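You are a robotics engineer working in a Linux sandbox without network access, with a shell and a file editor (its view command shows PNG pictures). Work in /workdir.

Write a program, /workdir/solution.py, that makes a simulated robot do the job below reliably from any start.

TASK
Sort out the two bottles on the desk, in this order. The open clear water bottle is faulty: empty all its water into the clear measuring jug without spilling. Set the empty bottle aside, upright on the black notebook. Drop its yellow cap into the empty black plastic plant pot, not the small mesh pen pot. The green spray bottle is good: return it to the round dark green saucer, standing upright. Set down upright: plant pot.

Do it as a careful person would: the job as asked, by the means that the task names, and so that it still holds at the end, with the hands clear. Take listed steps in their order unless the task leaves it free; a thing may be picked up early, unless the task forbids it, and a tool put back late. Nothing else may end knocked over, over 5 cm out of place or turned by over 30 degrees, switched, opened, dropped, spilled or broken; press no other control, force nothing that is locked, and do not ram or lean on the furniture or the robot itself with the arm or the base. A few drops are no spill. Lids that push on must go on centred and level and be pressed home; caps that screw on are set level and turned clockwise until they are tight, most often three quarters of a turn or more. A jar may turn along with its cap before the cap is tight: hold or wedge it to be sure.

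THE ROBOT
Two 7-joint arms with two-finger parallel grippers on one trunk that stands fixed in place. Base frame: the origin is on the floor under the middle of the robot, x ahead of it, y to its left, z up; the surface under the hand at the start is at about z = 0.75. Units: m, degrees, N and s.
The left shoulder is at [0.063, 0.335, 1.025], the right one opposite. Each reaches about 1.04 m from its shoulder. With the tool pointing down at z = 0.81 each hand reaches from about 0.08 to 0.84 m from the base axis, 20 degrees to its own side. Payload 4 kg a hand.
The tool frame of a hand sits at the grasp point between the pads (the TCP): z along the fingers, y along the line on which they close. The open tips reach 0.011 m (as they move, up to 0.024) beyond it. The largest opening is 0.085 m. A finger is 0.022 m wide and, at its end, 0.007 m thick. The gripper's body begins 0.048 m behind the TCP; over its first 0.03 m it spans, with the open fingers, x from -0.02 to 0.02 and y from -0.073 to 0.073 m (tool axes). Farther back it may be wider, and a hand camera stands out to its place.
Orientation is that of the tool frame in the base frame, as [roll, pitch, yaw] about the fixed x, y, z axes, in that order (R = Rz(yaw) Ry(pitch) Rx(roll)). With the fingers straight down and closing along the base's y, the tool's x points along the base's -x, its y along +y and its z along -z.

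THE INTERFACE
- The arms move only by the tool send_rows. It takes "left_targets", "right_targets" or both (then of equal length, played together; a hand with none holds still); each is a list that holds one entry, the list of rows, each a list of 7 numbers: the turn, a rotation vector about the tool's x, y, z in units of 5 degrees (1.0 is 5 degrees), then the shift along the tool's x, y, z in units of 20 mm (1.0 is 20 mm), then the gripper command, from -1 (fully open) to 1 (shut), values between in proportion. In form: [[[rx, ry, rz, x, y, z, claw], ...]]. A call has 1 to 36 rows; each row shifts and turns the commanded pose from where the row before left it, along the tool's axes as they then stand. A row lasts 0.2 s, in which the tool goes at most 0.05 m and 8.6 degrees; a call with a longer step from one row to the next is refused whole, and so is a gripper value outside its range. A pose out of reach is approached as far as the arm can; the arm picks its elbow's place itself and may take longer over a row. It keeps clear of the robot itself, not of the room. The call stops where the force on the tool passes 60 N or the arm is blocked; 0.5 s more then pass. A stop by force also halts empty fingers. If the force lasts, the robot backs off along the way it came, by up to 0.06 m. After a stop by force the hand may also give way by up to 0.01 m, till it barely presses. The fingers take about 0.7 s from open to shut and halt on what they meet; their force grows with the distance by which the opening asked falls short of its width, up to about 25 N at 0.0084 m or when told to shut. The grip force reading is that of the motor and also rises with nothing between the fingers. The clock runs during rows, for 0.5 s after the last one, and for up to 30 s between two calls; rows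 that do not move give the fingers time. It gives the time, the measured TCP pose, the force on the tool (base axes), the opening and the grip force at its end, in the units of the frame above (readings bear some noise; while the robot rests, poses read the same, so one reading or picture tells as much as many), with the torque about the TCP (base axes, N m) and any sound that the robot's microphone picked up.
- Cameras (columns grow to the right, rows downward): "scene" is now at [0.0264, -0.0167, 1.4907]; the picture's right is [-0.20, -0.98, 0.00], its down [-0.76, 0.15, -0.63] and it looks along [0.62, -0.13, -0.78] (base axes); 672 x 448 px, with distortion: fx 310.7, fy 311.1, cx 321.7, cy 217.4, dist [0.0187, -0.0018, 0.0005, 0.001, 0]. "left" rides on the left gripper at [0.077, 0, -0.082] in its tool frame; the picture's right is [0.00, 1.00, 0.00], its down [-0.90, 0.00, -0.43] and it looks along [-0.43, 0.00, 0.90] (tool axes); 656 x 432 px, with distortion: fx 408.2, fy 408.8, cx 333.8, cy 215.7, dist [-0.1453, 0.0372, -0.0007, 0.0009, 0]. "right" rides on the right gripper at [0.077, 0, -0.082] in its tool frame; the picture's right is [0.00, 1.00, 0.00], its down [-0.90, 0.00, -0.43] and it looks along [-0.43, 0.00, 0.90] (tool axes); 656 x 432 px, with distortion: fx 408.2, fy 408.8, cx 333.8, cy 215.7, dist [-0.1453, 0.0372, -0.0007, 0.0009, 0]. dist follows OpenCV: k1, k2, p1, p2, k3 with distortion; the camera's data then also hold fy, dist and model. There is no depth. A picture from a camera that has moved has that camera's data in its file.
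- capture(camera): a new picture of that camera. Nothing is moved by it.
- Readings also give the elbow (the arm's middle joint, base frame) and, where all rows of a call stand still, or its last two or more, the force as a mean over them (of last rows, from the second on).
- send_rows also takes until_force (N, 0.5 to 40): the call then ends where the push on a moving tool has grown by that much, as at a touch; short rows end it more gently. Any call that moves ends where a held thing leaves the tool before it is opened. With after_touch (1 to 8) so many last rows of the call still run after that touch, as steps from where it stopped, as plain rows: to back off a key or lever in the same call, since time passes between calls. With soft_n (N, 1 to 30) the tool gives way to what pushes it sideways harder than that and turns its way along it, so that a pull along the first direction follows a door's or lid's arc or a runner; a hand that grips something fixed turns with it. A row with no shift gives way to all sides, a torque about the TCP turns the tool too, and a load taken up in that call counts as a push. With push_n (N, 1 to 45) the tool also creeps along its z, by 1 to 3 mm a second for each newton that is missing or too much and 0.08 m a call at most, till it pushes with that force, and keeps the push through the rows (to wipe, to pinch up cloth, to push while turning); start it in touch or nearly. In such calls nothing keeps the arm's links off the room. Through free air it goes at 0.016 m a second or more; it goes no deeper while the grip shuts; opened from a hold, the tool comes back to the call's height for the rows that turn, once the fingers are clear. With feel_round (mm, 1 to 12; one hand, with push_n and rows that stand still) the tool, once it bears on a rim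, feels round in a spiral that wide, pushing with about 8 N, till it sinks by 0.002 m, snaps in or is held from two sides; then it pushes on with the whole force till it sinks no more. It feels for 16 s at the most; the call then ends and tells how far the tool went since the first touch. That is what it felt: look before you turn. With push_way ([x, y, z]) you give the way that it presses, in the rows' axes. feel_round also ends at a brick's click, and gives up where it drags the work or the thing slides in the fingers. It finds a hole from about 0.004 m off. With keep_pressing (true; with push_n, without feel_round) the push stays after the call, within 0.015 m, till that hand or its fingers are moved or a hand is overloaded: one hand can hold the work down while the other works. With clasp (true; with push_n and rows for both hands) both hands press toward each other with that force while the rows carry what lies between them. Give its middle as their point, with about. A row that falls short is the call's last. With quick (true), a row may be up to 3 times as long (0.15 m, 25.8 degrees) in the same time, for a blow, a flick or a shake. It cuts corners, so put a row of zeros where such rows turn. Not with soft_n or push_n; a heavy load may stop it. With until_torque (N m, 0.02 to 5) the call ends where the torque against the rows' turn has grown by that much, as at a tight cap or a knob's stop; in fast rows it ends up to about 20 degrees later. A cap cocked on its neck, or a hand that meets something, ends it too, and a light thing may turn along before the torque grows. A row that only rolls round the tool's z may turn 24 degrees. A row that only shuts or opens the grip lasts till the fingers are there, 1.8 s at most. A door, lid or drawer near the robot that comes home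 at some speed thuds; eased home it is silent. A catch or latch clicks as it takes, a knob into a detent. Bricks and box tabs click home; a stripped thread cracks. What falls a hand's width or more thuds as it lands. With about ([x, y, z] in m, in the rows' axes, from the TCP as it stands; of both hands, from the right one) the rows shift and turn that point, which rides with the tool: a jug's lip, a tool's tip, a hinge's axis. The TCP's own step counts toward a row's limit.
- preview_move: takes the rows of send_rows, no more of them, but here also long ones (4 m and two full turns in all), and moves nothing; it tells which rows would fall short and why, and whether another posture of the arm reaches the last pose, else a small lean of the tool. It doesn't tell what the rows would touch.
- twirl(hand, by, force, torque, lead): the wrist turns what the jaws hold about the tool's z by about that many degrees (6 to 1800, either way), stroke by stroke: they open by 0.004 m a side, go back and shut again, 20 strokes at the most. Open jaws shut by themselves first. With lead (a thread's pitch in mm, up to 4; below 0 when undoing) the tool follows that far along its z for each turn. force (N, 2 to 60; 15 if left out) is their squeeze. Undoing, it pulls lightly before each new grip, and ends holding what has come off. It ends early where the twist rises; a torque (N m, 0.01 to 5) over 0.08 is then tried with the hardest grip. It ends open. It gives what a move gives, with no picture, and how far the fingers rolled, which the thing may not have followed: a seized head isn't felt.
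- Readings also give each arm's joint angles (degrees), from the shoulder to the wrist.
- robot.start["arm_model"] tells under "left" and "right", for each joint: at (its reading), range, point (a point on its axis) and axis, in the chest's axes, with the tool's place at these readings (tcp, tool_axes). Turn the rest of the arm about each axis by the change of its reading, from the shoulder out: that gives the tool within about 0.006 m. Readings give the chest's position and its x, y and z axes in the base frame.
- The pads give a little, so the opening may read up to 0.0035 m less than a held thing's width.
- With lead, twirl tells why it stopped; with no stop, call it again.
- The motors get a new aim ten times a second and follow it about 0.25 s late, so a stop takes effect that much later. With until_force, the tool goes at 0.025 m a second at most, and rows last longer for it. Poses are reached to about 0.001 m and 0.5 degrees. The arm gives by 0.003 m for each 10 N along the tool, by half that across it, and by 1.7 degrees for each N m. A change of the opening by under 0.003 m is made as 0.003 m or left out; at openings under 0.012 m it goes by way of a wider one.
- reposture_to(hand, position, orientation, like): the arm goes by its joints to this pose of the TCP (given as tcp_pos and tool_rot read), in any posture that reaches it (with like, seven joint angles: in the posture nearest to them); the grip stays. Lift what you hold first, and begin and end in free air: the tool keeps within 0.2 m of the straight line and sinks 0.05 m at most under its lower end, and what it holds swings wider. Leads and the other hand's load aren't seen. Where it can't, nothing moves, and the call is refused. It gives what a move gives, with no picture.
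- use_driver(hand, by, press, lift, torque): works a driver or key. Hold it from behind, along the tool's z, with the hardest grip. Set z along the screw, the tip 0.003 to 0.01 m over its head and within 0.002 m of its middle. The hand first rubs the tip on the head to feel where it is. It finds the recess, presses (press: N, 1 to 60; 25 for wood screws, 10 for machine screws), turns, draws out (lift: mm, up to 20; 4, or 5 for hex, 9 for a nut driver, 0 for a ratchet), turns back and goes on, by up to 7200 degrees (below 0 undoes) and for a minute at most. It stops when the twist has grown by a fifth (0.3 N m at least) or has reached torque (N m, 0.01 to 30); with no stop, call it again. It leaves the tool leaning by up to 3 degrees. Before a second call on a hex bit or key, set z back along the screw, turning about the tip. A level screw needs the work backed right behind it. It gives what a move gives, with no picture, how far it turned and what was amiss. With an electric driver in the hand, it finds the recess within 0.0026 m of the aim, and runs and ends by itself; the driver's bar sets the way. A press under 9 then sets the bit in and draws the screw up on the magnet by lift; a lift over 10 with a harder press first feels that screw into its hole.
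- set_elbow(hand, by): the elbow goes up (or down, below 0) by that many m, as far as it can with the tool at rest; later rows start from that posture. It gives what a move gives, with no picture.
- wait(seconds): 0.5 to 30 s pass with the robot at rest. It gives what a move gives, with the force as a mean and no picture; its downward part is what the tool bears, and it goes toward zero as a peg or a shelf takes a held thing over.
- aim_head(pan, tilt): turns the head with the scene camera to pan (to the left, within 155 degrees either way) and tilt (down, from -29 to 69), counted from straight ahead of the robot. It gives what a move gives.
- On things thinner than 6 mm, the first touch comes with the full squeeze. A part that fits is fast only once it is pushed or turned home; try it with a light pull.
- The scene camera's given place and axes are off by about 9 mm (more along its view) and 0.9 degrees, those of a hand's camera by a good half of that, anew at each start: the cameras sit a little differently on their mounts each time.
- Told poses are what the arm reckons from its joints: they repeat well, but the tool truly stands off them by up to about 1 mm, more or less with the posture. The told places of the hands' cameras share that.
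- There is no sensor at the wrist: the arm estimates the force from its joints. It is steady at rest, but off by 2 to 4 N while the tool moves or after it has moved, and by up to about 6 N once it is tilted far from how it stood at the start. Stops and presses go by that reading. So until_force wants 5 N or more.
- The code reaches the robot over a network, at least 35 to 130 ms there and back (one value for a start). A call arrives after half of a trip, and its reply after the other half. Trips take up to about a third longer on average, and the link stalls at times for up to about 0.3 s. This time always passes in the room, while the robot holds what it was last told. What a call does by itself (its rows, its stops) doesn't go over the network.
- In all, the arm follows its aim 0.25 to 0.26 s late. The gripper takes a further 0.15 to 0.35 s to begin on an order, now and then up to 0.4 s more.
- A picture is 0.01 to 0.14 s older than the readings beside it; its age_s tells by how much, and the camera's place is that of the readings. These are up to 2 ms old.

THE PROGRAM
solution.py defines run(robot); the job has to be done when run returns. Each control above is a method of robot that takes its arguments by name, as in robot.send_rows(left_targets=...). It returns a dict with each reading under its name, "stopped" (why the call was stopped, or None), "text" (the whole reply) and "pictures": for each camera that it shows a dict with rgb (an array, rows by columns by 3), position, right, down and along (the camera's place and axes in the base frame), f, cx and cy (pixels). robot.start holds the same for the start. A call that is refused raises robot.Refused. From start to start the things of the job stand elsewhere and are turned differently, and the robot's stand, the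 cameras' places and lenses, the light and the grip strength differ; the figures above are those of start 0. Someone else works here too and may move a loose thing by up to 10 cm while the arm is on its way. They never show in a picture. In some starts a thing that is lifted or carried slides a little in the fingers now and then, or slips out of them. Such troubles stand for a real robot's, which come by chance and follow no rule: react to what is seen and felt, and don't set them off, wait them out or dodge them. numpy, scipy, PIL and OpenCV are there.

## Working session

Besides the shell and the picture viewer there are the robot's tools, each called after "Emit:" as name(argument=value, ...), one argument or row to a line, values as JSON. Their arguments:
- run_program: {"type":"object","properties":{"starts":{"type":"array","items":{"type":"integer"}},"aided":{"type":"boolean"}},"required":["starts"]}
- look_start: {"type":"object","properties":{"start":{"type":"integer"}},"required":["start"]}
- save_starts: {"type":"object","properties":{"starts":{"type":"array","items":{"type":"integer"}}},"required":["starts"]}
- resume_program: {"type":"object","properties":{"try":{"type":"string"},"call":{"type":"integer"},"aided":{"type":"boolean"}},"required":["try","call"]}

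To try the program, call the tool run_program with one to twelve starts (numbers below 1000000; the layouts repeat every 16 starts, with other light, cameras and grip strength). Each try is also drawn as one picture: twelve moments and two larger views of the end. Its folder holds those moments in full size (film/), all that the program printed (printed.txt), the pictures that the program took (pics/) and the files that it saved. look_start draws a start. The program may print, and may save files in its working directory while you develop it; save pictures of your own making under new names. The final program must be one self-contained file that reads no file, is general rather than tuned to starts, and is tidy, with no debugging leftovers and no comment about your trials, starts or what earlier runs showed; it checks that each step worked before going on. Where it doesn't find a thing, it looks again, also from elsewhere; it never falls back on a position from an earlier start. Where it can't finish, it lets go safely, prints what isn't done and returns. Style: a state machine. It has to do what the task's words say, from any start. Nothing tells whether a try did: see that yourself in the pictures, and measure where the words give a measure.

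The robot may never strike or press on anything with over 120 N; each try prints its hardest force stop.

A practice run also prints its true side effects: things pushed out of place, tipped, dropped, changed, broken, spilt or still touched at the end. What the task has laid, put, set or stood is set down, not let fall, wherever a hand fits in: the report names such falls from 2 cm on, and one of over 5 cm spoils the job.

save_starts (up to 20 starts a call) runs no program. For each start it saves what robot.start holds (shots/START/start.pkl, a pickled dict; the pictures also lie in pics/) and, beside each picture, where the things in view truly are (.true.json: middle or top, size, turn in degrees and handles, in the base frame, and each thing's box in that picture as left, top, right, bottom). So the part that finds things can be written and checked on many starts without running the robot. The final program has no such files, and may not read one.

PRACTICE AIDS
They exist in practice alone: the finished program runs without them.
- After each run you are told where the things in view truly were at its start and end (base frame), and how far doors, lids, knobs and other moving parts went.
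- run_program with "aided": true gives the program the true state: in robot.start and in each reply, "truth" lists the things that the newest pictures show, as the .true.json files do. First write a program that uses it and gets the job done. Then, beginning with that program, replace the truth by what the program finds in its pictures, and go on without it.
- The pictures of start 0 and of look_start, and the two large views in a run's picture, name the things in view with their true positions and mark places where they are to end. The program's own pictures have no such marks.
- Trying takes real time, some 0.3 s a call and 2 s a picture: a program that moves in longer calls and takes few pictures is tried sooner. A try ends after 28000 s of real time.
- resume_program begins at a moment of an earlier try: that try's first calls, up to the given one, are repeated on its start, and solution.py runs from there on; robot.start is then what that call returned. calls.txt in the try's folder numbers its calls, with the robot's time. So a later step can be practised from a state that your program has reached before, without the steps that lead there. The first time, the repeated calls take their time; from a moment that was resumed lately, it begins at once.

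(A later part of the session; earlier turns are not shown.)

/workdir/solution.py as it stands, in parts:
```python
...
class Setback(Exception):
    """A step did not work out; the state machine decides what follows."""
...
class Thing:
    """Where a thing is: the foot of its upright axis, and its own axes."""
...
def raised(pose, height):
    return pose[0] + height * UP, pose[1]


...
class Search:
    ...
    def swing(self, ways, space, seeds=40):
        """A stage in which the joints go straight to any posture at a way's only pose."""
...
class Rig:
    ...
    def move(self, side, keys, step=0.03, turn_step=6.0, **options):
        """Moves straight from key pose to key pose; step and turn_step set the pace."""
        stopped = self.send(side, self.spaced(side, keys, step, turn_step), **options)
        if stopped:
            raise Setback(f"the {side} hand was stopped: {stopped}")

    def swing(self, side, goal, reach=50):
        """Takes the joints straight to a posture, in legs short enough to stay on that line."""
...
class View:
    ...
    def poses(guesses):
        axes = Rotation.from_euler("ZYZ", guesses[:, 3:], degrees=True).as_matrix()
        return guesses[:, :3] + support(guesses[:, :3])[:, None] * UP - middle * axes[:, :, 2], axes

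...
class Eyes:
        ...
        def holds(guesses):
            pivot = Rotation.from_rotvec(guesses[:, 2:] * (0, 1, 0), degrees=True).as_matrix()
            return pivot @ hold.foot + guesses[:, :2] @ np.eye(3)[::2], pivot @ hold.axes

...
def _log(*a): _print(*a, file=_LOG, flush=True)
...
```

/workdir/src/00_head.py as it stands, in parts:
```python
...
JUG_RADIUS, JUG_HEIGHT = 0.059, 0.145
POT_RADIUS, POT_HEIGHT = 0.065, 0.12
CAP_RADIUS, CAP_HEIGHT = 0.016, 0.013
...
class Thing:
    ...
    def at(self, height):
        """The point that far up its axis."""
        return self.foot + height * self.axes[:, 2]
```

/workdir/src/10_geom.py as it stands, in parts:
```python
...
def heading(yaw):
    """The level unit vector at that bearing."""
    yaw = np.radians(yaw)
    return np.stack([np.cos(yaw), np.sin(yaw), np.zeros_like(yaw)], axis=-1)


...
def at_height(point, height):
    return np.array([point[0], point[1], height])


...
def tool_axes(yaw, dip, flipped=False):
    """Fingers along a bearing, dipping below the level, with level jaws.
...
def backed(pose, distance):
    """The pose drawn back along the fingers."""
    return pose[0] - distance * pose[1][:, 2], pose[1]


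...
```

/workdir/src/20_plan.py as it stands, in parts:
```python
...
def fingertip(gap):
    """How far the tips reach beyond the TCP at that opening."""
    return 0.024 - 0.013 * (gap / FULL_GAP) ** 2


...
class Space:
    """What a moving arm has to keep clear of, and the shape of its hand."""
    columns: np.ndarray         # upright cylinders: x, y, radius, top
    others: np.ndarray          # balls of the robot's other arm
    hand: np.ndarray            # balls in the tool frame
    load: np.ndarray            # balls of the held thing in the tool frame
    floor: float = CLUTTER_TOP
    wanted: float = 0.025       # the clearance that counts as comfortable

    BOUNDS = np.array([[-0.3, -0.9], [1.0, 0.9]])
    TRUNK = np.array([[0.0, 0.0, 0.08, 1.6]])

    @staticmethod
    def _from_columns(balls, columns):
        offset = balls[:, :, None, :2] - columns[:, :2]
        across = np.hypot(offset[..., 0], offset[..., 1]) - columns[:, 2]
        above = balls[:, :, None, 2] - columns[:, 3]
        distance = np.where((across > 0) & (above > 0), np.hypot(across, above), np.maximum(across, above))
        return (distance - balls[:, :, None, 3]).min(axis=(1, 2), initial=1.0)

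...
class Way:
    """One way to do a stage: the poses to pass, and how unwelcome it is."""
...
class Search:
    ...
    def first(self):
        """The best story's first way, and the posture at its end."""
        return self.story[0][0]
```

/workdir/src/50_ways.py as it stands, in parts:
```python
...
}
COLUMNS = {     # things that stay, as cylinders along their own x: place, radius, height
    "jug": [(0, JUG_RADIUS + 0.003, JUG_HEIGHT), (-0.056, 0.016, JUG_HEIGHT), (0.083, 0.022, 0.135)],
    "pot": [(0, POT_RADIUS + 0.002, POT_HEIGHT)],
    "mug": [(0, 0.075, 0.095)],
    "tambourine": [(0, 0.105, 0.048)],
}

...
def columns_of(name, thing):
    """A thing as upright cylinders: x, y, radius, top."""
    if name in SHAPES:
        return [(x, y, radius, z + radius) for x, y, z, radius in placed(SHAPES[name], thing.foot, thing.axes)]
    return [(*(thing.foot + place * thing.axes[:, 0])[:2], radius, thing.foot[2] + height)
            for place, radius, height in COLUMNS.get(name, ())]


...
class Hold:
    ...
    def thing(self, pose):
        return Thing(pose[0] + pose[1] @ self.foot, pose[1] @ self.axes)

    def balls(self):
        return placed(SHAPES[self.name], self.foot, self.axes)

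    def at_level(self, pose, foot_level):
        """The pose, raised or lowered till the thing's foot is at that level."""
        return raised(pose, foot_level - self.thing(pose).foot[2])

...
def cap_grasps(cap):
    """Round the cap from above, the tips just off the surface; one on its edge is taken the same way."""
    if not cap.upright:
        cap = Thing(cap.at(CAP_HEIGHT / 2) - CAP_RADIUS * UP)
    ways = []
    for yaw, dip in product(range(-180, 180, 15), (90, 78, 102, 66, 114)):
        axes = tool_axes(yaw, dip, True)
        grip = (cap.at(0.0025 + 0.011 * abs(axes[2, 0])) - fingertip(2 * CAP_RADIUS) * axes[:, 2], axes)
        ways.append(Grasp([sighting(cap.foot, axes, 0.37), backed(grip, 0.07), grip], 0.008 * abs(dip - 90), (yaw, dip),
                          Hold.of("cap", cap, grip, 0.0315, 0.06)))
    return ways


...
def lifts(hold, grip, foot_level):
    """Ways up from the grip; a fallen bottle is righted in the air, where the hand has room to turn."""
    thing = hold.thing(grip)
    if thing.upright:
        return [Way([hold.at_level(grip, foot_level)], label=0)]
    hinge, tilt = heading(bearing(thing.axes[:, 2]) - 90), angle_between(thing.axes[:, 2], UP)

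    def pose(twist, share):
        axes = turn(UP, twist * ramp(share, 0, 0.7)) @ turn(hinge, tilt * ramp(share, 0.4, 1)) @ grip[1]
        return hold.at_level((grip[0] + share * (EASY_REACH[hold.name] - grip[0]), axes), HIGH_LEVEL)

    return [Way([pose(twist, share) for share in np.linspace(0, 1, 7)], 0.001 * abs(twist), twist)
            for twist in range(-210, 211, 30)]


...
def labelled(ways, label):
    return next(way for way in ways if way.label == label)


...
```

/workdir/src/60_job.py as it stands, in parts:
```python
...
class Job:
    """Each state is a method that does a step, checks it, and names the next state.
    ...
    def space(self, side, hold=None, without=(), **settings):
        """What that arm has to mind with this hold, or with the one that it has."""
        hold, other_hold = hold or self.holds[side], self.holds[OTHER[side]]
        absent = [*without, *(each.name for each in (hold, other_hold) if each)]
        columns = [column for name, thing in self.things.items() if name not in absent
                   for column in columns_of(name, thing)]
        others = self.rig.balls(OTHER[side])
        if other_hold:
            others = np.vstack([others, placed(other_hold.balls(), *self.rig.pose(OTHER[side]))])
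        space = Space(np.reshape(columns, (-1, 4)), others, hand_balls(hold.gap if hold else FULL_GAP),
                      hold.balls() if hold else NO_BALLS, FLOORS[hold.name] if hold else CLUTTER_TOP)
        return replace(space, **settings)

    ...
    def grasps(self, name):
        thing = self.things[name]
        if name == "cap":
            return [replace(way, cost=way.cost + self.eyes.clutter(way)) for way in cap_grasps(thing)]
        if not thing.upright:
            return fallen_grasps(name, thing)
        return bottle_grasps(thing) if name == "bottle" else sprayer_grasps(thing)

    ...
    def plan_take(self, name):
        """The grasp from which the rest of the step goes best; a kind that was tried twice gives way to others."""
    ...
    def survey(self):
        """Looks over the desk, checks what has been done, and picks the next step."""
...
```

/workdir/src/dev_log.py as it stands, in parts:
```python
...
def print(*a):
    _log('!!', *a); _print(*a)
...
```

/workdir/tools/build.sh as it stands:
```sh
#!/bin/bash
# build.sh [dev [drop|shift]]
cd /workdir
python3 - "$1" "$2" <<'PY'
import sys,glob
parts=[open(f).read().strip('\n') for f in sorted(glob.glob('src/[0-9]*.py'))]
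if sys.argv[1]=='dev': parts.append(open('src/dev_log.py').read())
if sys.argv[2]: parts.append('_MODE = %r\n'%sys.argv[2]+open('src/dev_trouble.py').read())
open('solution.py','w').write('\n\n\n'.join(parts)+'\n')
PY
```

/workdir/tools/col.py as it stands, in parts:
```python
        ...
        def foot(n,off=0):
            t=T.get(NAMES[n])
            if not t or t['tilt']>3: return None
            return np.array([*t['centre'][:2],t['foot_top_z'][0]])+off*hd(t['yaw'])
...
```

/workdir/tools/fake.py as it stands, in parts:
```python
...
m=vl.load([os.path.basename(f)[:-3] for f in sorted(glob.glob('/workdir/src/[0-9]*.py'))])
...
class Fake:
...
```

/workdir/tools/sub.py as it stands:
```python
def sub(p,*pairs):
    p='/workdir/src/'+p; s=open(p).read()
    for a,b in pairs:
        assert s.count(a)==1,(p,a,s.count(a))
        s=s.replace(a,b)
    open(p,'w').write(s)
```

View /workdir/view/t12.png

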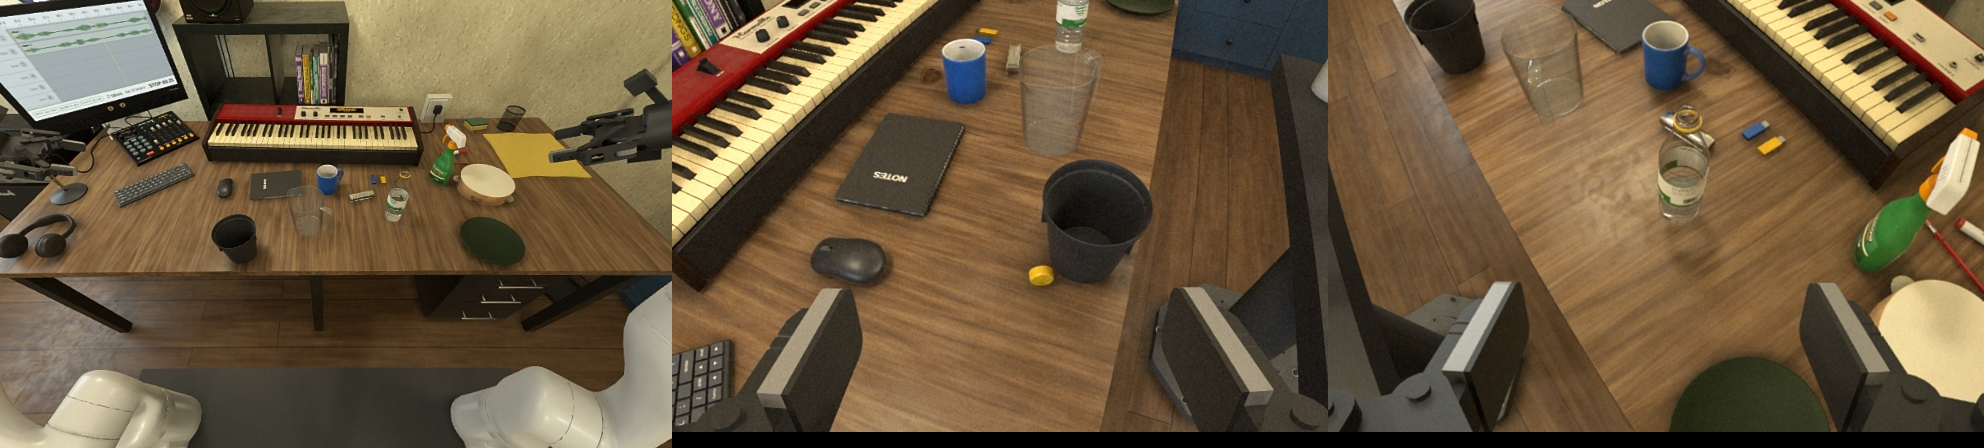

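```bash
cd /workdir; cp -r src old/src_021; cat tools/sub.py; python3 - <<'E'
import sys; sys.path.insert(0,'tools')
from sub import sub
sub('20_plan.py',
("    columns: np.ndarray         # upright cylinders: x, y, radius, top\n","    columns: np.ndarray         # upright and round: x, y, radius at the top, top, taper\n"),
("TRUNK = np.array([[0.0, 0.0, 0.08, 1.6]])","TRUNK = np.array([[0.0, 0.0, 0.08, 1.6, 0.0]])"),
("""        across = np.hypot(offset[..., 0], offset[..., 1]) - columns[:, 2]
        above = balls[:, :, None, 2] - columns[:, 3]
""","""        above = balls[:, :, None, 2] - columns[:, 3]
        across = np.hypot(offset[..., 0], offset[..., 1]) - columns[:, 2] - columns[:, 4] * np.minimum(above, 0)
"""))
sub('50_ways.py',
("""COLUMNS = {     # things that stay, as cylinders along their own x: place, radius, height
    "jug": [(0, JUG_RADIUS + 0.003, JUG_HEIGHT), (-0.056, 0.016, JUG_HEIGHT), (0.083, 0.022, 0.135)],
    "pot": [(0, POT_RADIUS + 0.002, POT_HEIGHT)],
    "mug": [(0, 0.075, 0.095)],
    "tambourine": [(0, 0.105, 0.048)],
""","""COLUMNS = {     # things that stay, as columns along their own x: place, radius, height, taper
    "jug": [(0, JUG_RADIUS + 0.003, JUG_HEIGHT, 0.07), (-0.056, 0.016, JUG_HEIGHT, 0.1), (0.083, 0.022, 0.135, 0)],
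    "pot": [(0, POT_RADIUS + 0.002, POT_HEIGHT, 0.14)],
    "mug": [(0, 0.075, 0.095, 0)],
    "tambourine": [(0, 0.105, 0.048, 0)],
"""),
('''    """A thing as upright cylinders: x, y, radius, top."""''','''    """A thing as the columns of a Space."""'''),
("(x, y, radius, z + radius) for","(x, y, radius, z + radius, 0) for"),
("""thing.foot[2] + height)
            for place, radius, height in""","""thing.foot[2] + height, taper)
            for place, radius, height, taper in"""),
("""    for yaw, dip in product(range(-180, 180, 15), (90, 78, 102, 66, 114)):
        axes = tool_axes(yaw, dip, True)
        grip = (cap.at(0.0025 + 0.011 * abs(axes[2, 0])) - fingertip(2 * CAP_RADIUS) * axes[:, 2], axes)
""","""    for yaw, dip in product(range(-180, 180, 15), (90, 78, 102, 66, 114, 54, 126, 42)):
        axes = tool_axes(yaw, dip, True)
        tips = at_height(cap.foot + 0.01 * axes[:, 2], cap.foot[2] + 0.0025 + 0.011 * abs(axes[2, 0]))
        grip = (tips - fingertip(2 * CAP_RADIUS) * axes[:, 2], axes)
"""),
("""    if thing.upright:
        return [Way([hold.at_level(grip, foot_level)], label=0)]
""","""    if hold.name == "cap":      # it may lie under an overhang
        return [Way([backed(grip, 0.07), hold.at_level(backed(grip, 0.07), foot_level)], label=0)]
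    if thing.upright:
        return [Way([hold.at_level(grip, foot_level)], label=0)]
"""))
sub('60_job.py',("np.reshape(columns, (-1, 4))","np.reshape(columns, (-1, 5))"))
E
cat > tools/capnear.py <<'E'
import sys; sys.path.insert(0,'/workdir/tools')
import numpy as np,time
import fake; m=fake.m
what=sys.argv[1]; r=float(sys.argv[2])
for n in map(int,sys.argv[3:]):
    out=[]
    for b in range(0,360,45):
        F=fake.Fake(n,'none'); job=F.job=m.Job(F)
        F.W['bottle'].foot=F.W['notebook'].at(.013)
        F.W['cap'].foot=m.at_height(F.W[what].foot+r*m.heading(b),.75)
        job.done={'pour','bottle'}; job.survey(); t=time.time()
        try:
            p=job.plan_take('cap'); out.append('%d:%s %.2f %ds'%(b,str(p.first[0].label).replace(' ',''),p.ease[0],time.time()-t))
        except m.Setback: out.append('%d:NO'%b)
    print(n,F.W[what].foot[:2].round(2),' | '.join(out),flush=True)
E
export OMP_NUM_THREADS=1; python3 tools/capnear.py pot 0.066 12 0 > /tmp/a.txt & python3 tools/capnear.py pot 0.076 12 5 > /tmp/b.txt; wait; cat /tmp/a.txt /tmp/b.txt
```

```text
def sub(p,*pairs):
    p='/workdir/src/'+p; s=open(p).read()
    for a,b in pairs:
        assert s.count(a)==1,(p,a,s.count(a))
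        s=s.replace(a,b)
    open(p,'w').write(s)
12 [0.5  0.27] 0:NO | 45:(-135,66) 0.31 3s | 90:(-90,66) 0.31 4s | 135:(-45,66) 0.31 4s | 180:(-15,66) 0.19 3s | 225:(45,66) 0.31 3s | 270:(90,66) 0.31 3s | 315:(135,66) 0.31 2s
0 [0.55 0.33] 0:NO | 45:(-120,66) 0.19 2s | 90:(-90,66) 0.31 3s | 135:(-45,66) 0.31 4s | 180:(0,66) 0.31 3s | 225:(30,66) 0.19 3s | 270:NO | 315:NO
12 [0.5  0.27] 0:(-150,66) 0.19 2s | 45:(-120,66) 0.31 3s | 90:(-90,42) 0.98 5s | 135:(-45,42) 0.80 4s | 180:(15,66) 0.31 3s | 225:(45,42) 0.98 3s | 270:(90,66) 0.31 3s | 315:(135,66) 0.13 2s
5 [0.47 0.36] 0:(-165,66) 0.30 3s | 45:(-120,66) 0.31 3s | 90:(-90,42) 0.98 4s | 135:(-45,42) 0.98 4s | 180:(-30,66) 0.07 3s | 225:(30,66) 0.32 3s | 270:(60,66) 0.19 2s | 315:(120,66) 0.31 3s
```

```bash
cd /workdir; cat >> src/dev_trouble.py <<'E'

if 'capnear' in _MODE:
    _job_init4 = Job.__init__
    def _caponly2(self, robot):
        _job_init4(self, robot); self.done = {'pour', 'bottle', 'sprayer'}
    Job.__init__ = _caponly2
    Job.stands_on_goal = lambda self, name: True
    _PUT = []; _drop_cap = Job.drop_cap
    def _near(self):
        if len(_PUT) >= 2: return _drop_cap(self)
        _PUT.append(1)
        rng = np.random.default_rng(int(abs(self.rig.robot.start['left_tcp_pos'][0]) * 1e4) + len(_PUT))
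        self.holds['left'] = None
        for _ in range(8):
            self.things['cap'] = Thing(self.things['pot'].foot + rng.uniform(0.068, 0.08) * heading(rng.uniform(20, 140)))
            with suppress(Setback):
                grasp, lookout = self.plan_take('cap').first; break
        _log('!! TEST PUT', self.things['cap'].foot, self.things['pot'].foot)
        self.rig.swing('left', lookout)
        self.rig.move('left', [grasp.poses[1], raised(grasp.poses[2], 0.008)], step=0.015)
        self.rig.grip('left', 0.055); self.rig.move('left', [grasp.poses[1]], step=0.015)
        raise Setback('TEST PUT')
    Job.drop_cap = _near
E
tools/build.sh dev capnear; python3 -c "import ast;ast.parse(open('solution.py').read())"
```

```text
(no output)
```

Emit:
run_program(
  starts=[12,0,5,2,8,14],
  aided=true,
)

```text
start 12: the program crashed; ended at 58 s after 29 calls; force stops 0; side effects: water bottle/cap is still touched; picture: runs/022_start12/film.png
truly, at the start (base frame, m): water bottle middle [0.658, -0.256, 0.856], turned -135.0 degrees; water jug middle [0.603, 0.044, 0.822], turned -121.0 degrees; song notebook middle [0.823, 0.196, 0.756], turned 7.0 degrees; plastic plant pot middle [0.503, 0.273, 0.81], turned -6.0 degrees; plant mister middle [0.862, -0.476, 0.862], turned -157.0 degrees; plant saucer middle [0.538, -0.564, 0.76], turned 168.0 degrees
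truly, at the end (base frame, m): water bottle middle [0.658, -0.256, 0.856], turned -135.0 degrees; water jug middle [0.603, 0.044, 0.822], turned -121.0 degrees; song notebook middle [0.823, 0.196, 0.756], turned 7.0 degrees; lid middle [0.56, 0.354, 0.996], turned 165.0 degrees; plastic plant pot middle [0.503, 0.273, 0.81], turned -6.0 degrees; plant mister middle [0.862, -0.476, 0.862], turned -157.0 degrees; plant saucer middle [0.538, -0.564, 0.76], turned 168.0 degrees; computer mouse middle [0.8, 0.4, 0.769], turned -82.0 degrees
truly, parts that move: menu key slides from 0 (shut) to 2 (open) mm: -0 at the start, -0 to -0 on the way, -0 at the end; space key slides from 0 (shut) to 2 (open) mm: -0 at the start, -0 to -0 on the way, -0 at the end; home key slides from 0 (shut) to 2 (open) mm: -0 at the start, -0 to -0 on the way, -0 at the end; left arrow key slides from 0 (shut) to 2 (open) mm: -0 at the start, -0 to -0 on the way, -0 at the end; down arrow key slides from 0 (shut) to 2 (open) mm: -0 at the start, -0 to -0 on the way, -0 at the end; letter m key slides from 0 (shut) to 2 (open) mm: -0 at the start, -0 to -0 on the way, -0 at the end; comma key slides from 0 (shut) to 2 (open) mm: -0 at the start, -0 to -0 on the way, -0 at the end; alt key slides from 0 (shut) to 2 (open) mm: -0 at the start, -0 to -0 on the way, -0 at the end
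Traceback (most recent call last):
  File "solution.py", line 1645, in run
    job.run()
    ~~~~~~~^^
  File "solution.py", line 1159, in run
    state = getattr(self, state)()
  File "solution.py", line 1626, in g
    _STATE[0] = name; _log('== state', name, round(_time.time() - t0)); return f(*a, **k)
                                                                               ~^^^^^^^^^
  File "solution.py", line 1747, in _near
    self.rig.move('left', [grasp.poses[1], raised(grasp.poses[2], 0.008)], step=0.015)
                           ~~~~~~~~~~~^^^
IndexError: list index out of range

start 0: the program crashed; ended at 52 s after 28 calls; force stops 0; side effects: water bottle/cap is still touched; picture: runs/022_start0/film.png
truly, at the start (base frame, m): water bottle middle [0.576, -0.103, 0.856], turned 54.0 degrees; water jug middle [0.526, 0.12, 0.822], turned -134.0 degrees; song notebook middle [0.76, 0.28, 0.756], turned -10.0 degrees; lid middle [0.57, 0.47, 0.756], turned -90.0 degrees; plastic plant pot middle [0.554, 0.331, 0.81], turned 122.0 degrees; plant mister middle [0.643, -0.216, 0.862], turned 16.0 degrees; plant saucer middle [0.48, -0.55, 0.76], turned -94.0 degrees; plant mister trigger middle [0.613, -0.225, 0.93], turned to -0.0 degrees (shut 0.0, open 20.0)
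truly, at the end (base frame, m): water bottle middle [0.576, -0.103, 0.856], turned 54.0 degrees; water jug middle [0.526, 0.12, 0.822], turned -134.0 degrees; song notebook middle [0.76, 0.28, 0.756], turned -10.0 degrees; lid middle [0.492, 0.396, 0.999], turned -93.0 degrees; plastic plant pot middle [0.554, 0.331, 0.81], turned 122.0 degrees; plant mister middle [0.643, -0.216, 0.862], turned 16.0 degrees; plant saucer middle [0.48, -0.55, 0.76], turned -94.0 degrees; computer mouse middle [0.75, 0.5, 0.769], turned -82.0 degrees; plant mister trigger middle [0.613, -0.225, 0.93], turned to -0.0 degrees (shut 0.0, open 20.0)
truly, parts that move: plant mister trigger turns from 0 (shut) to 20 (open) degrees: -0 at the start, -0 to -0 on the way, -0 at the end; b two piano key turns from 0 (shut) to 2 (open) degrees: -0 at the start, -0 to -0 on the way, -0 at the end; a two piano key turns from 0 (shut) to 2 (open) degrees: -0 at the start, -0 to -0 on the way, -0 at the end; c three piano key turns from 0 (shut) to 2 (open) degrees: -0 at the start, -0 to -0 on the way, -0 at the end; g two piano key turns from 0 (shut) to 2 (open) degrees: -0 at the start, -0 to -0 on the way, -0 at the end; d three piano key turns from 0 (shut) to 2 (open) degrees: -0 at the start, -0 to -0 on the way, -0 at the end; right arrow key slides from 0 (shut) to 2 (open) mm: -0 at the start, -0 to -0 on the way, -0 at the end; down arrow key slides from 0 (shut) to 2 (open) mm: -0 at the start, -0 to -0 on the way, -0 at the end
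Traceback (most recent call last):
  File "solution.py", line 1645, in run
    job.run()
    ~~~~~~~^^
  File "solution.py", line 1159, in run
    state = getattr(self, state)()
  File "solution.py", line 1626, in g
    _STATE[0] = name; _log('== state', name, round(_time.time() - t0)); return f(*a, **k)
                                                                               ~^^^^^^^^^
  File "solution.py", line 1747, in _near
    self.rig.move('left', [grasp.poses[1], raised(grasp.poses[2], 0.008)], step=0.015)
                           ~~~~~~~~~~~^^^
IndexError: list index out of range

start 5: the program crashed; ended at 53 s after 28 calls; force stops 0; side effects: water bottle/cap is still touched; picture: runs/022_start5/film.png
truly, at the start (base frame, m): water bottle middle [0.569, -0.227, 0.856], turned 141.0 degrees; water jug middle [0.493, 0.09, 0.822], turned -60.0 degrees; song notebook middle [0.714, 0.303, 0.756], turned -5.0 degrees; lid middle [0.57, 0.47, 0.756], turned -90.0 degrees; plastic plant pot middle [0.469, 0.356, 0.81], turned 108.0 degrees; plant mister middle [0.664, -0.346, 0.862], turned 35.0 degrees; plant saucer middle [0.499, -0.57, 0.76], turned 110.0 degrees; plant mister trigger middle [0.639, -0.364, 0.93], turned to -0.0 degrees (shut 0.0, open 20.0)
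truly, at the end (base frame, m): water bottle middle [0.569, -0.227, 0.856], turned 141.0 degrees; water jug middle [0.493, 0.09, 0.822], turned -60.0 degrees; song notebook middle [0.714, 0.303, 0.756], turned -5.0 degrees; lid middle [0.523, 0.43, 0.998], turned 150.0 degrees; plastic plant pot middle [0.469, 0.356, 0.81], turned 108.0 degrees; plant mister middle [0.664, -0.346, 0.862], turned 35.0 degrees; plant saucer middle [0.499, -0.57, 0.76], turned 110.0 degrees; plant mister trigger middle [0.639, -0.364, 0.93], turned to -0.0 degrees (shut 0.0, open 20.0); computer mouse middle [0.75, 0.5, 0.769], turned -82.0 degrees
truly, parts that move: plant mister trigger turns from 0 (shut) to 20 (open) degrees: -0 at the start, -0 to -0 on the way, -0 at the end; right arrow key slides from 0 (shut) to 2 (open) mm: -0 at the start, -0 to -0 on the way, -0 at the end; down arrow key slides from 0 (shut) to 2 (open) mm: -0 at the start, -0 to -0 on the way, -0 at the end; left arrow key slides from 0 (shut) to 2 (open) mm: -0 at the start, -0 to -0 on the way, -0 at the end; home key slides from 0 (shut) to 2 (open) mm: -0 at the start, -0 to -0 on the way, -0 at the end; end key slides from 0 (shut) to 2 (open) mm: -0 at the start, -0 to -0 on the way, -0 at the end; menu key slides from 0 (shut) to 2 (open) mm: -0 at the start, -0 to -0 on the way, -0 at the end; up arrow key slides from 0 (shut) to 2 (open) mm: -0 at the start, -0 to -0 on the way, -0 at the end
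Traceback (most recent call last):
  File "solution.py", line 1645, in run
    job.run()
    ~~~~~~~^^
  File "solution.py", line 1159, in run
    state = getattr(self, state)()
  File "solution.py", line 1626, in g
    _STATE[0] = name; _log('== state', name, round(_time.time() - t0)); return f(*a, **k)
                                                                               ~^^^^^^^^^
  File "solution.py", line 1747, in _near
    self.rig.move('left', [grasp.poses[1], raised(grasp.poses[2], 0.008)], step=0.015)
                           ~~~~~~~~~~~^^^
IndexError: list index out of range

start 2: the program crashed; ended at 56 s after 30 calls; force stops 0; side effects: water bottle/cap is still touched; picture: runs/022_start2/film.png
truly, at the start (base frame, m): water bottle middle [0.532, -0.213, 0.856], turned -56.0 degrees; water jug middle [0.512, 0.091, 0.822], turned -119.0 degrees; song notebook middle [0.758, 0.217, 0.756], turned -103.0 degrees; lid middle [0.62, 0.42, 0.756], turned -90.0 degrees; plastic plant pot middle [0.496, 0.329, 0.81], turned -128.0 degrees; plant mister middle [0.727, -0.414, 0.862], turned -141.0 degrees; plant saucer middle [0.522, -0.594, 0.76], turned -111.0 degrees
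truly, at the end (base frame, m): water bottle middle [0.532, -0.213, 0.856], turned -56.0 degrees; water jug middle [0.512, 0.091, 0.822], turned -119.0 degrees; song notebook middle [0.758, 0.217, 0.756], turned -103.0 degrees; lid middle [0.525, 0.416, 0.997], turned 164.0 degrees; plastic plant pot middle [0.496, 0.329, 0.81], turned -128.0 degrees; plant mister middle [0.727, -0.414, 0.862], turned -141.0 degrees; plant saucer middle [0.522, -0.594, 0.76], turned -111.0 degrees; computer mouse middle [0.8, 0.45, 0.769], turned -82.0 degrees; plant mister trigger middle [0.75, -0.395, 0.93], turned to -0.0 degrees (shut 0.0, open 20.0)
truly, parts that move: plant mister trigger turns from 0 (shut) to 20 (open) degrees: -0 at the start, -0 to -0 on the way, -0 at the end; space key slides from 0 (shut) to 2 (open) mm: -0 at the start, -0 to -0 on the way, -0 at the end; alt key slides from 0 (shut) to 2 (open) mm: -0 at the start, -0 to -0 on the way, -0 at the end; menu key slides from 0 (shut) to 2 (open) mm: -0 at the start, -0 to -0 on the way, -0 at the end; function key slides from 0 (shut) to 2 (open) mm: -0 at the start, -0 to -0 on the way, -0 at the end; home key slides from 0 (shut) to 2 (open) mm: -0 at the start, -0 to -0 on the way, -0 at the end; letter b key slides from 0 (shut) to 2 (open) mm: -0 at the start, -0 to -0 on the way, -0 at the end; letter n key slides from 0 (shut) to 2 (open) mm: -0 at the start, -0 to -0 on the way, -0 at the end
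Traceback (most recent call last):
  File "solution.py", line 1645, in run
    job.run()
    ~~~~~~~^^
  File "solution.py", line 1159, in run
    state = getattr(self, state)()
  File "solution.py", line 1626, in g
    _STATE[0] = name; _log('== state', name, round(_time.time() - t0)); return f(*a, **k)
                                                                               ~^^^^^^^^^
  File "solution.py", line 1747, in _near
    self.rig.move('left', [grasp.poses[1], raised(grasp.poses[2], 0.008)], step=0.015)
                           ~~~~~~~~~~~^^^
IndexError: list index out of range

start 8: the program crashed; ended at 56 s after 31 calls; force stops 0; side effects: water bottle/cap is still touched; picture: runs/022_start8/film.png
truly, at the start (base frame, m): water bottle middle [0.557, -0.32, 0.856], turned 31.0 degrees; water jug middle [0.527, 0.016, 0.822], turned 174.0 degrees; song notebook middle [0.779, 0.199, 0.756], turned -90.0 degrees; lid middle [0.62, 0.42, 0.756], turned -90.0 degrees; plastic plant pot middle [0.566, 0.257, 0.81], turned 82.0 degrees; plant mister middle [0.866, -0.347, 0.862], turned 80.0 degrees; plant saucer middle [0.51, -0.603, 0.76], turned 101.0 degrees
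truly, at the end (base frame, m): water bottle middle [0.557, -0.32, 0.856], turned 31.0 degrees; water jug middle [0.527, 0.016, 0.822], turned 174.0 degrees; song notebook middle [0.779, 0.199, 0.756], turned -90.0 degrees; lid middle [0.427, 0.394, 0.969], turned -102.0 degrees; plastic plant pot middle [0.566, 0.257, 0.81], turned 82.0 degrees; plant mister middle [0.866, -0.347, 0.862], turned 80.0 degrees; plant saucer middle [0.51, -0.603, 0.76], turned 101.0 degrees; computer mouse middle [0.8, 0.45, 0.769], turned -82.0 degrees
truly, parts that move: b two piano key turns from 0 (shut) to 2 (open) degrees: -0 at the start, -0 to -0 on the way, -0 at the end; a two piano key turns from 0 (shut) to 2 (open) degrees: -0 at the start, -0 to -0 on the way, -0 at the end; c three piano key turns from 0 (shut) to 2 (open) degrees: -0 at the start, -0 to -0 on the way, -0 at the end; g two piano key turns from 0 (shut) to 2 (open) degrees: -0 at the start, -0 to -0 on the way, -0 at the end; d three piano key turns from 0 (shut) to 2 (open) degrees: -0 at the start, -0 to -0 on the way, -0 at the end; right arrow key slides from 0 (shut) to 2 (open) mm: -0 at the start, -0 to -0 on the way, -0 at the end; f two piano key turns from 0 (shut) to 2 (open) degrees: -0 at the start, -0 to -0 on the way, -0 at the end; e three piano key turns from 0 (shut) to 2 (open) degrees: -0 at the start, -0 to -0 on the way, -0 at the end
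Traceback (most recent call last):
  File "solution.py", line 1645, in run
    job.run()
    ~~~~~~~^^
  File "solution.py", line 1159, in run
    state = getattr(self, state)()
  File "solution.py", line 1626, in g
    _STATE[0] = name; _log('== state', name, round(_time.time() - t0)); return f(*a, **k)
                                                                               ~^^^^^^^^^
  File "solution.py", line 1747, in _near
    self.rig.move('left', [grasp.poses[1], raised(grasp.poses[2], 0.008)], step=0.015)
                           ~~~~~~~~~~~^^^
IndexError: list index out of range

start 14: the program crashed; ended at 59 s after 29 calls; force stops 0; side effects: water bottle/cap is still touched; picture: runs/022_start14/film.png
truly, at the start (base frame, m): water bottle middle [0.471, -0.332, 0.856], turned 76.0 degrees; water jug middle [0.507, -0.019, 0.822], turned 146.0 degrees; song notebook middle [0.74, 0.205, 0.756], turned 10.0 degrees; lid middle [0.57, 0.37, 0.756], turned -90.0 degrees; plastic plant pot middle [0.444, 0.309, 0.81], turned -93.0 degrees; plant mister middle [0.814, -0.325, 0.862], turned 135.0 degrees; plant saucer middle [0.482, -0.568, 0.76], turned -12.0 degrees
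truly, at the end (base frame, m): water bottle middle [0.471, -0.332, 0.856], turned 76.0 degrees; water jug middle [0.507, -0.019, 0.822], turned 146.0 degrees; song notebook middle [0.74, 0.205, 0.756], turned 10.0 degrees; lid middle [0.48, 0.399, 0.996], turned 148.0 degrees; plastic plant pot middle [0.444, 0.309, 0.81], turned -93.0 degrees; plant mister middle [0.814, -0.325, 0.862], turned 135.0 degrees; plant saucer middle [0.482, -0.568, 0.76], turned -12.0 degrees; computer mouse middle [0.75, 0.4, 0.769], turned -82.0 degrees
truly, parts that move: menu key slides from 0 (shut) to 2 (open) mm: -0 at the start, -0 to -0 on the way, -0 at the end; home key slides from 0 (shut) to 2 (open) mm: -0 at the start, -0 to -0 on the way, -0 at the end; left arrow key slides from 0 (shut) to 2 (open) mm: -0 at the start, -0 to -0 on the way, -0 at the end; down arrow key slides from 0 (shut) to 2 (open) mm: -0 at the start, -0 to -0 on the way, -0 at the end; right arrow key slides from 0 (shut) to 2 (open) mm: -0 at the start, -0 to -0 on the way, -0 at the end; space key slides from 0 (shut) to 2 (open) mm: -0 at the start, -0 to -0 on the way, -0 at the end; full stop key slides from 0 (shut) to 2 (open) mm: -0 at the start, -0 to -0 on the way, -0 at the end; slash key slides from 0 (shut) to 2 (open) mm: -0 at the start, -0 to -0 on the way, -0 at the end
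Traceback (most recent call last):
  File "solution.py", line 1645, in run
    job.run()
    ~~~~~~~^^
  File "solution.py", line 1159, in run
    state = getattr(self, state)()
  File "solution.py", line 1626, in g
    _STATE[0] = name; _log('== state', name, round(_time.time() - t0)); return f(*a, **k)
                                                                               ~^^^^^^^^^
  File "solution.py", line 1747, in _near
    self.rig.move('left', [grasp.poses[1], raised(grasp.poses[2], 0.008)], step=0.015)
                           ~~~~~~~~~~~^^^
IndexError: list index out of range
```

```bash
cd /workdir; python3 - <<'E'
import sys; sys.path.insert(0,'tools')
from sub import sub
sub('dev_trouble.py',("        self.rig.swing('left', lookout)\n","        self.rig.swing('left', lookout); grasp = labelled(self.grasps('cap'), grasp.label)\n"))
E
tools/build.sh dev capnear
```

```text
(no output)
```

Emit:
run_program(
  starts=[12,0,5,2,8,14],
  aided=true,
)

```text
start 12: the program ran to its end; ended at 172 s after 112 calls; force stops 0; side effects: none; picture: runs/023_start12/film.png
truly, at the start (base frame, m): water bottle middle [0.658, -0.256, 0.856], turned -135.0 degrees; water jug middle [0.603, 0.044, 0.822], turned -121.0 degrees; song notebook middle [0.823, 0.196, 0.756], turned 7.0 degrees; plastic plant pot middle [0.503, 0.273, 0.81], turned -6.0 degrees; plant mister middle [0.862, -0.476, 0.862], turned -157.0 degrees; plant saucer middle [0.538, -0.564, 0.76], turned 168.0 degrees
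truly, at the end (base frame, m): water bottle middle [0.658, -0.256, 0.856], turned -135.0 degrees; water jug middle [0.603, 0.044, 0.822], turned -121.0 degrees; song notebook middle [0.823, 0.196, 0.756], turned 7.0 degrees; lid middle [0.516, 0.296, 0.76], turned 130.0 degrees; plastic plant pot middle [0.503, 0.273, 0.81], turned -6.0 degrees; plant mister middle [0.862, -0.476, 0.862], turned -157.0 degrees; plant saucer middle [0.538, -0.564, 0.76], turned 168.0 degrees
truly, parts that move: menu key slides from 0 (shut) to 2 (open) mm: -0 at the start, -0 to -0 on the way, -0 at the end; space key slides from 0 (shut) to 2 (open) mm: -0 at the start, -0 to -0 on the way, -0 at the end; home key slides from 0 (shut) to 2 (open) mm: -0 at the start, -0 to -0 on the way, -0 at the end; left arrow key slides from 0 (shut) to 2 (open) mm: -0 at the start, -0 to -0 on the way, -0 at the end; down arrow key slides from 0 (shut) to 2 (open) mm: -0 at the start, -0 to -0 on the way, -0 at the end; letter m key slides from 0 (shut) to 2 (open) mm: -0 at the start, -0 to -0 on the way, -0 at the end; comma key slides from 0 (shut) to 2 (open) mm: -0 at the start, -0 to -0 on the way, -0 at the end; alt key slides from 0 (shut) to 2 (open) mm: -0 at the start, -0 to -0 on the way, -0 at the end
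drop_cap: TEST PUT
drop_cap: TEST PUT

start 0: the program ran to its end; ended at 171 s after 116 calls; force stops 0; side effects: none; picture: runs/023_start0/film.png
truly, at the start (base frame, m): water bottle middle [0.576, -0.103, 0.856], turned 54.0 degrees; water jug middle [0.526, 0.12, 0.822], turned -134.0 degrees; song notebook middle [0.76, 0.28, 0.756], turned -10.0 degrees; lid middle [0.57, 0.47, 0.756], turned -90.0 degrees; plastic plant pot middle [0.554, 0.331, 0.81], turned 122.0 degrees; plant mister middle [0.643, -0.216, 0.862], turned 16.0 degrees; plant saucer middle [0.48, -0.55, 0.76], turned -94.0 degrees; plant mister trigger middle [0.613, -0.225, 0.93], turned to -0.0 degrees (shut 0.0, open 20.0)
truly, at the end (base frame, m): water bottle middle [0.576, -0.103, 0.856], turned 54.0 degrees; water jug middle [0.526, 0.12, 0.822], turned -134.0 degrees; song notebook middle [0.76, 0.28, 0.756], turned -10.0 degrees; lid middle [0.567, 0.345, 0.76], turned 159.0 degrees; plastic plant pot middle [0.554, 0.331, 0.81], turned 122.0 degrees; plant mister middle [0.643, -0.216, 0.862], turned 16.0 degrees; plant saucer middle [0.48, -0.55, 0.76], turned -94.0 degrees; plant mister trigger middle [0.613, -0.225, 0.93], turned to -0.0 degrees (shut 0.0, open 20.0)
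truly, parts that move: plant mister trigger turns from 0 (shut) to 20 (open) degrees: -0 at the start, -0 to -0 on the way, -0 at the end; right arrow key slides from 0 (shut) to 2 (open) mm: -0 at the start, -0 to -0 on the way, -0 at the end; down arrow key slides from 0 (shut) to 2 (open) mm: -0 at the start, -0 to -0 on the way, -0 at the end; left arrow key slides from 0 (shut) to 2 (open) mm: -0 at the start, -0 to -0 on the way, -0 at the end; home key slides from 0 (shut) to 2 (open) mm: -0 at the start, -0 to -0 on the way, -0 at the end; menu key slides from 0 (shut) to 2 (open) mm: -0 at the start, -0 to -0 on the way, -0 at the end; end key slides from 0 (shut) to 2 (open) mm: -0 at the start, -0 to -0 on the way, -0 at the end; up arrow key slides from 0 (shut) to 2 (open) mm: -0 at the start, -0 to -0 on the way, -0 at the end
drop_cap: TEST PUT
drop_cap: TEST PUT

start 5: the program ran to its end; ended at 248 s after 169 calls; force stops 0; side effects: none; picture: runs/023_start5/film.png
truly, at the start (base frame, m): water bottle middle [0.569, -0.227, 0.856], turned 141.0 degrees; water jug middle [0.493, 0.09, 0.822], turned -60.0 degrees; song notebook middle [0.714, 0.303, 0.756], turned -5.0 degrees; lid middle [0.57, 0.47, 0.756], turned -90.0 degrees; plastic plant pot middle [0.469, 0.356, 0.81], turned 108.0 degrees; plant mister middle [0.664, -0.346, 0.862], turned 35.0 degrees; plant saucer middle [0.499, -0.57, 0.76], turned 110.0 degrees; plant mister trigger middle [0.639, -0.364, 0.93], turned to -0.0 degrees (shut 0.0, open 20.0)
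truly, at the end (base frame, m): water bottle middle [0.569, -0.227, 0.856], turned 141.0 degrees; water jug middle [0.493, 0.09, 0.822], turned -60.0 degrees; song notebook middle [0.714, 0.303, 0.756], turned -5.0 degrees; lid middle [0.523, 0.287, 0.76], turned 124.0 degrees; plastic plant pot middle [0.499, 0.275, 0.81], turned 106.0 degrees; plant mister middle [0.664, -0.346, 0.862], turned 35.0 degrees; plant saucer middle [0.499, -0.57, 0.76], turned 110.0 degrees; plant mister trigger middle [0.639, -0.364, 0.93], turned to -0.0 degrees (shut 0.0, open 20.0); computer mouse middle [0.75, 0.5, 0.769], turned -82.0 degrees
truly, parts that move: plant mister trigger turns from 0 (shut) to 20 (open) degrees: -0 at the start, -0 to -0 on the way, -0 at the end; home key slides from 0 (shut) to 2 (open) mm: -0 at the start, -0 to -0 on the way, -0 at the end; menu key slides from 0 (shut) to 2 (open) mm: -0 at the start, -0 to -0 on the way, -0 at the end; left arrow key slides from 0 (shut) to 2 (open) mm: -0 at the start, -0 to -0 on the way, -0 at the end; down arrow key slides from 0 (shut) to 2 (open) mm: -0 at the start, -0 to -0 on the way, -0 at the end; right arrow key slides from 0 (shut) to 2 (open) mm: -0 at the start, -0 to -0 on the way, -0 at the end; end key slides from 0 (shut) to 2 (open) mm: -0 at the start, -0 to -0 on the way, -0 at the end; up arrow key slides from 0 (shut) to 2 (open) mm: -0 at the start, -0 to -0 on the way, -0 at the end
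take_cap: the left hand was stopped: stopped in row 5 (left hand): the held thing left the tool; the commanded pose is now the measured one
drop_cap: TEST PUT
take_cap: the pot has moved
drop_cap: TEST PUT

start 2: the program ran to its end; ended at 177 s after 119 calls; force stops 0; side effects: none; picture: runs/023_start2/film.png
truly, at the start (base frame, m): water bottle middle [0.532, -0.213, 0.856], turned -56.0 degrees; water jug middle [0.512, 0.091, 0.822], turned -119.0 degrees; song notebook middle [0.758, 0.217, 0.756], turned -103.0 degrees; lid middle [0.62, 0.42, 0.756], turned -90.0 degrees; plastic plant pot middle [0.496, 0.329, 0.81], turned -128.0 degrees; plant mister middle [0.727, -0.414, 0.862], turned -141.0 degrees; plant saucer middle [0.522, -0.594, 0.76], turned -111.0 degrees
truly, at the end (base frame, m): water bottle middle [0.532, -0.213, 0.856], turned -56.0 degrees; water jug middle [0.512, 0.091, 0.822], turned -119.0 degrees; song notebook middle [0.758, 0.217, 0.756], turned -103.0 degrees; lid middle [0.506, 0.352, 0.76], turned 154.0 degrees; plastic plant pot middle [0.496, 0.329, 0.81], turned -128.0 degrees; plant mister middle [0.727, -0.414, 0.862], turned -141.0 degrees; plant saucer middle [0.522, -0.594, 0.76], turned -111.0 degrees; plant mister trigger middle [0.75, -0.395, 0.93], turned to -0.0 degrees (shut 0.0, open 20.0)
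truly, parts that move: plant mister trigger turns from 0 (shut) to 20 (open) degrees: -0 at the start, -0 to -0 on the way, -0 at the end; space key slides from 0 (shut) to 2 (open) mm: -0 at the start, -0 to -0 on the way, -0 at the end; alt key slides from 0 (shut) to 2 (open) mm: -0 at the start, -0 to -0 on the way, -0 at the end; menu key slides from 0 (shut) to 2 (open) mm: -0 at the start, -0 to -0 on the way, -0 at the end; function key slides from 0 (shut) to 2 (open) mm: -0 at the start, -0 to -0 on the way, -0 at the end; home key slides from 0 (shut) to 2 (open) mm: -0 at the start, -0 to -0 on the way, -0 at the end; letter b key slides from 0 (shut) to 2 (open) mm: -0 at the start, -0 to -0 on the way, -0 at the end; letter v key slides from 0 (shut) to 2 (open) mm: -0 at the start, -0 to -0 on the way, -0 at the end
drop_cap: TEST PUT
drop_cap: TEST PUT

start 8: the program ran to its end; ended at 180 s after 119 calls; force stops 0; side effects: none; picture: runs/023_start8/film.png
truly, at the start (base frame, m): water bottle middle [0.557, -0.32, 0.856], turned 31.0 degrees; water jug middle [0.527, 0.016, 0.822], turned 174.0 degrees; song notebook middle [0.779, 0.199, 0.756], turned -90.0 degrees; lid middle [0.62, 0.42, 0.756], turned -90.0 degrees; plastic plant pot middle [0.566, 0.257, 0.81], turned 82.0 degrees; plant mister middle [0.866, -0.347, 0.862], turned 80.0 degrees; plant saucer middle [0.51, -0.603, 0.76], turned 101.0 degrees
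truly, at the end (base frame, m): water bottle middle [0.557, -0.32, 0.856], turned 31.0 degrees; water jug middle [0.527, 0.016, 0.822], turned 174.0 degrees; song notebook middle [0.779, 0.199, 0.756], turned -90.0 degrees; plastic plant pot middle [0.566, 0.257, 0.81], turned 82.0 degrees; plant mister middle [0.866, -0.347, 0.862], turned 80.0 degrees; plant saucer middle [0.51, -0.603, 0.76], turned 101.0 degrees
truly, parts that move: b two piano key turns from 0 (shut) to 2 (open) degrees: -0 at the start, -0 to -0 on the way, -0 at the end; a two piano key turns from 0 (shut) to 2 (open) degrees: -0 at the start, -0 to -0 on the way, -0 at the end; c three piano key turns from 0 (shut) to 2 (open) degrees: -0 at the start, -0 to -0 on the way, -0 at the end; g two piano key turns from 0 (shut) to 2 (open) degrees: -0 at the start, -0 to -0 on the way, -0 at the end; d three piano key turns from 0 (shut) to 2 (open) degrees: -0 at the start, -0 to -0 on the way, -0 at the end; right arrow key slides from 0 (shut) to 2 (open) mm: -0 at the start, -0 to -0 on the way, -0 at the end; e three piano key turns from 0 (shut) to 2 (open) degrees: -0 at the start, -0 to -0 on the way, -0 at the end; left arrow key slides from 0 (shut) to 2 (open) mm: -0 at the start, -0 to -0 on the way, -0 at the end
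drop_cap: TEST PUT
drop_cap: TEST PUT

start 14: the program ran to its end; ended at 174 s after 112 calls; force stops 0; side effects: none; picture: runs/023_start14/film.png
truly, at the start (base frame, m): water bottle middle [0.471, -0.332, 0.856], turned 76.0 degrees; water jug middle [0.507, -0.019, 0.822], turned 146.0 degrees; song notebook middle [0.74, 0.205, 0.756], turned 10.0 degrees; lid middle [0.57, 0.37, 0.756], turned -90.0 degrees; plastic plant pot middle [0.444, 0.309, 0.81], turned -93.0 degrees; plant mister middle [0.814, -0.325, 0.862], turned 135.0 degrees; plant saucer middle [0.482, -0.568, 0.76], turned -12.0 degrees
truly, at the end (base frame, m): water bottle middle [0.471, -0.332, 0.856], turned 76.0 degrees; water jug middle [0.507, -0.019, 0.822], turned 146.0 degrees; song notebook middle [0.74, 0.205, 0.756], turned 10.0 degrees; lid middle [0.472, 0.308, 0.76], turned 66.0 degrees; plastic plant pot middle [0.444, 0.309, 0.81], turned -93.0 degrees; plant mister middle [0.814, -0.325, 0.862], turned 135.0 degrees; plant saucer middle [0.482, -0.568, 0.76], turned -12.0 degrees
truly, parts that move: menu key slides from 0 (shut) to 2 (open) mm: -0 at the start, -0 to -0 on the way, -0 at the end; home key slides from 0 (shut) to 2 (open) mm: -0 at the start, -0 to -0 on the way, -0 at the end; left arrow key slides from 0 (shut) to 2 (open) mm: -0 at the start, -0 to -0 on the way, -0 at the end; down arrow key slides from 0 (shut) to 2 (open) mm: -0 at the start, -0 to -0 on the way, -0 at the end; right arrow key slides from 0 (shut) to 2 (open) mm: -0 at the start, -0 to -0 on the way, -0 at the end; space key slides from 0 (shut) to 2 (open) mm: -0 at the start, -0 to -0 on the way, -0 at the end; full stop key slides from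 0 (shut) to 2 (open) mm: -0 at the start, -0 to -0 on the way, -0 at the end; slash key slides from 0 (shut) to 2 (open) mm: -0 at the start, -0 to -0 on the way, -0 at the end
drop_cap: TEST PUT
drop_cap: TEST PUT
```

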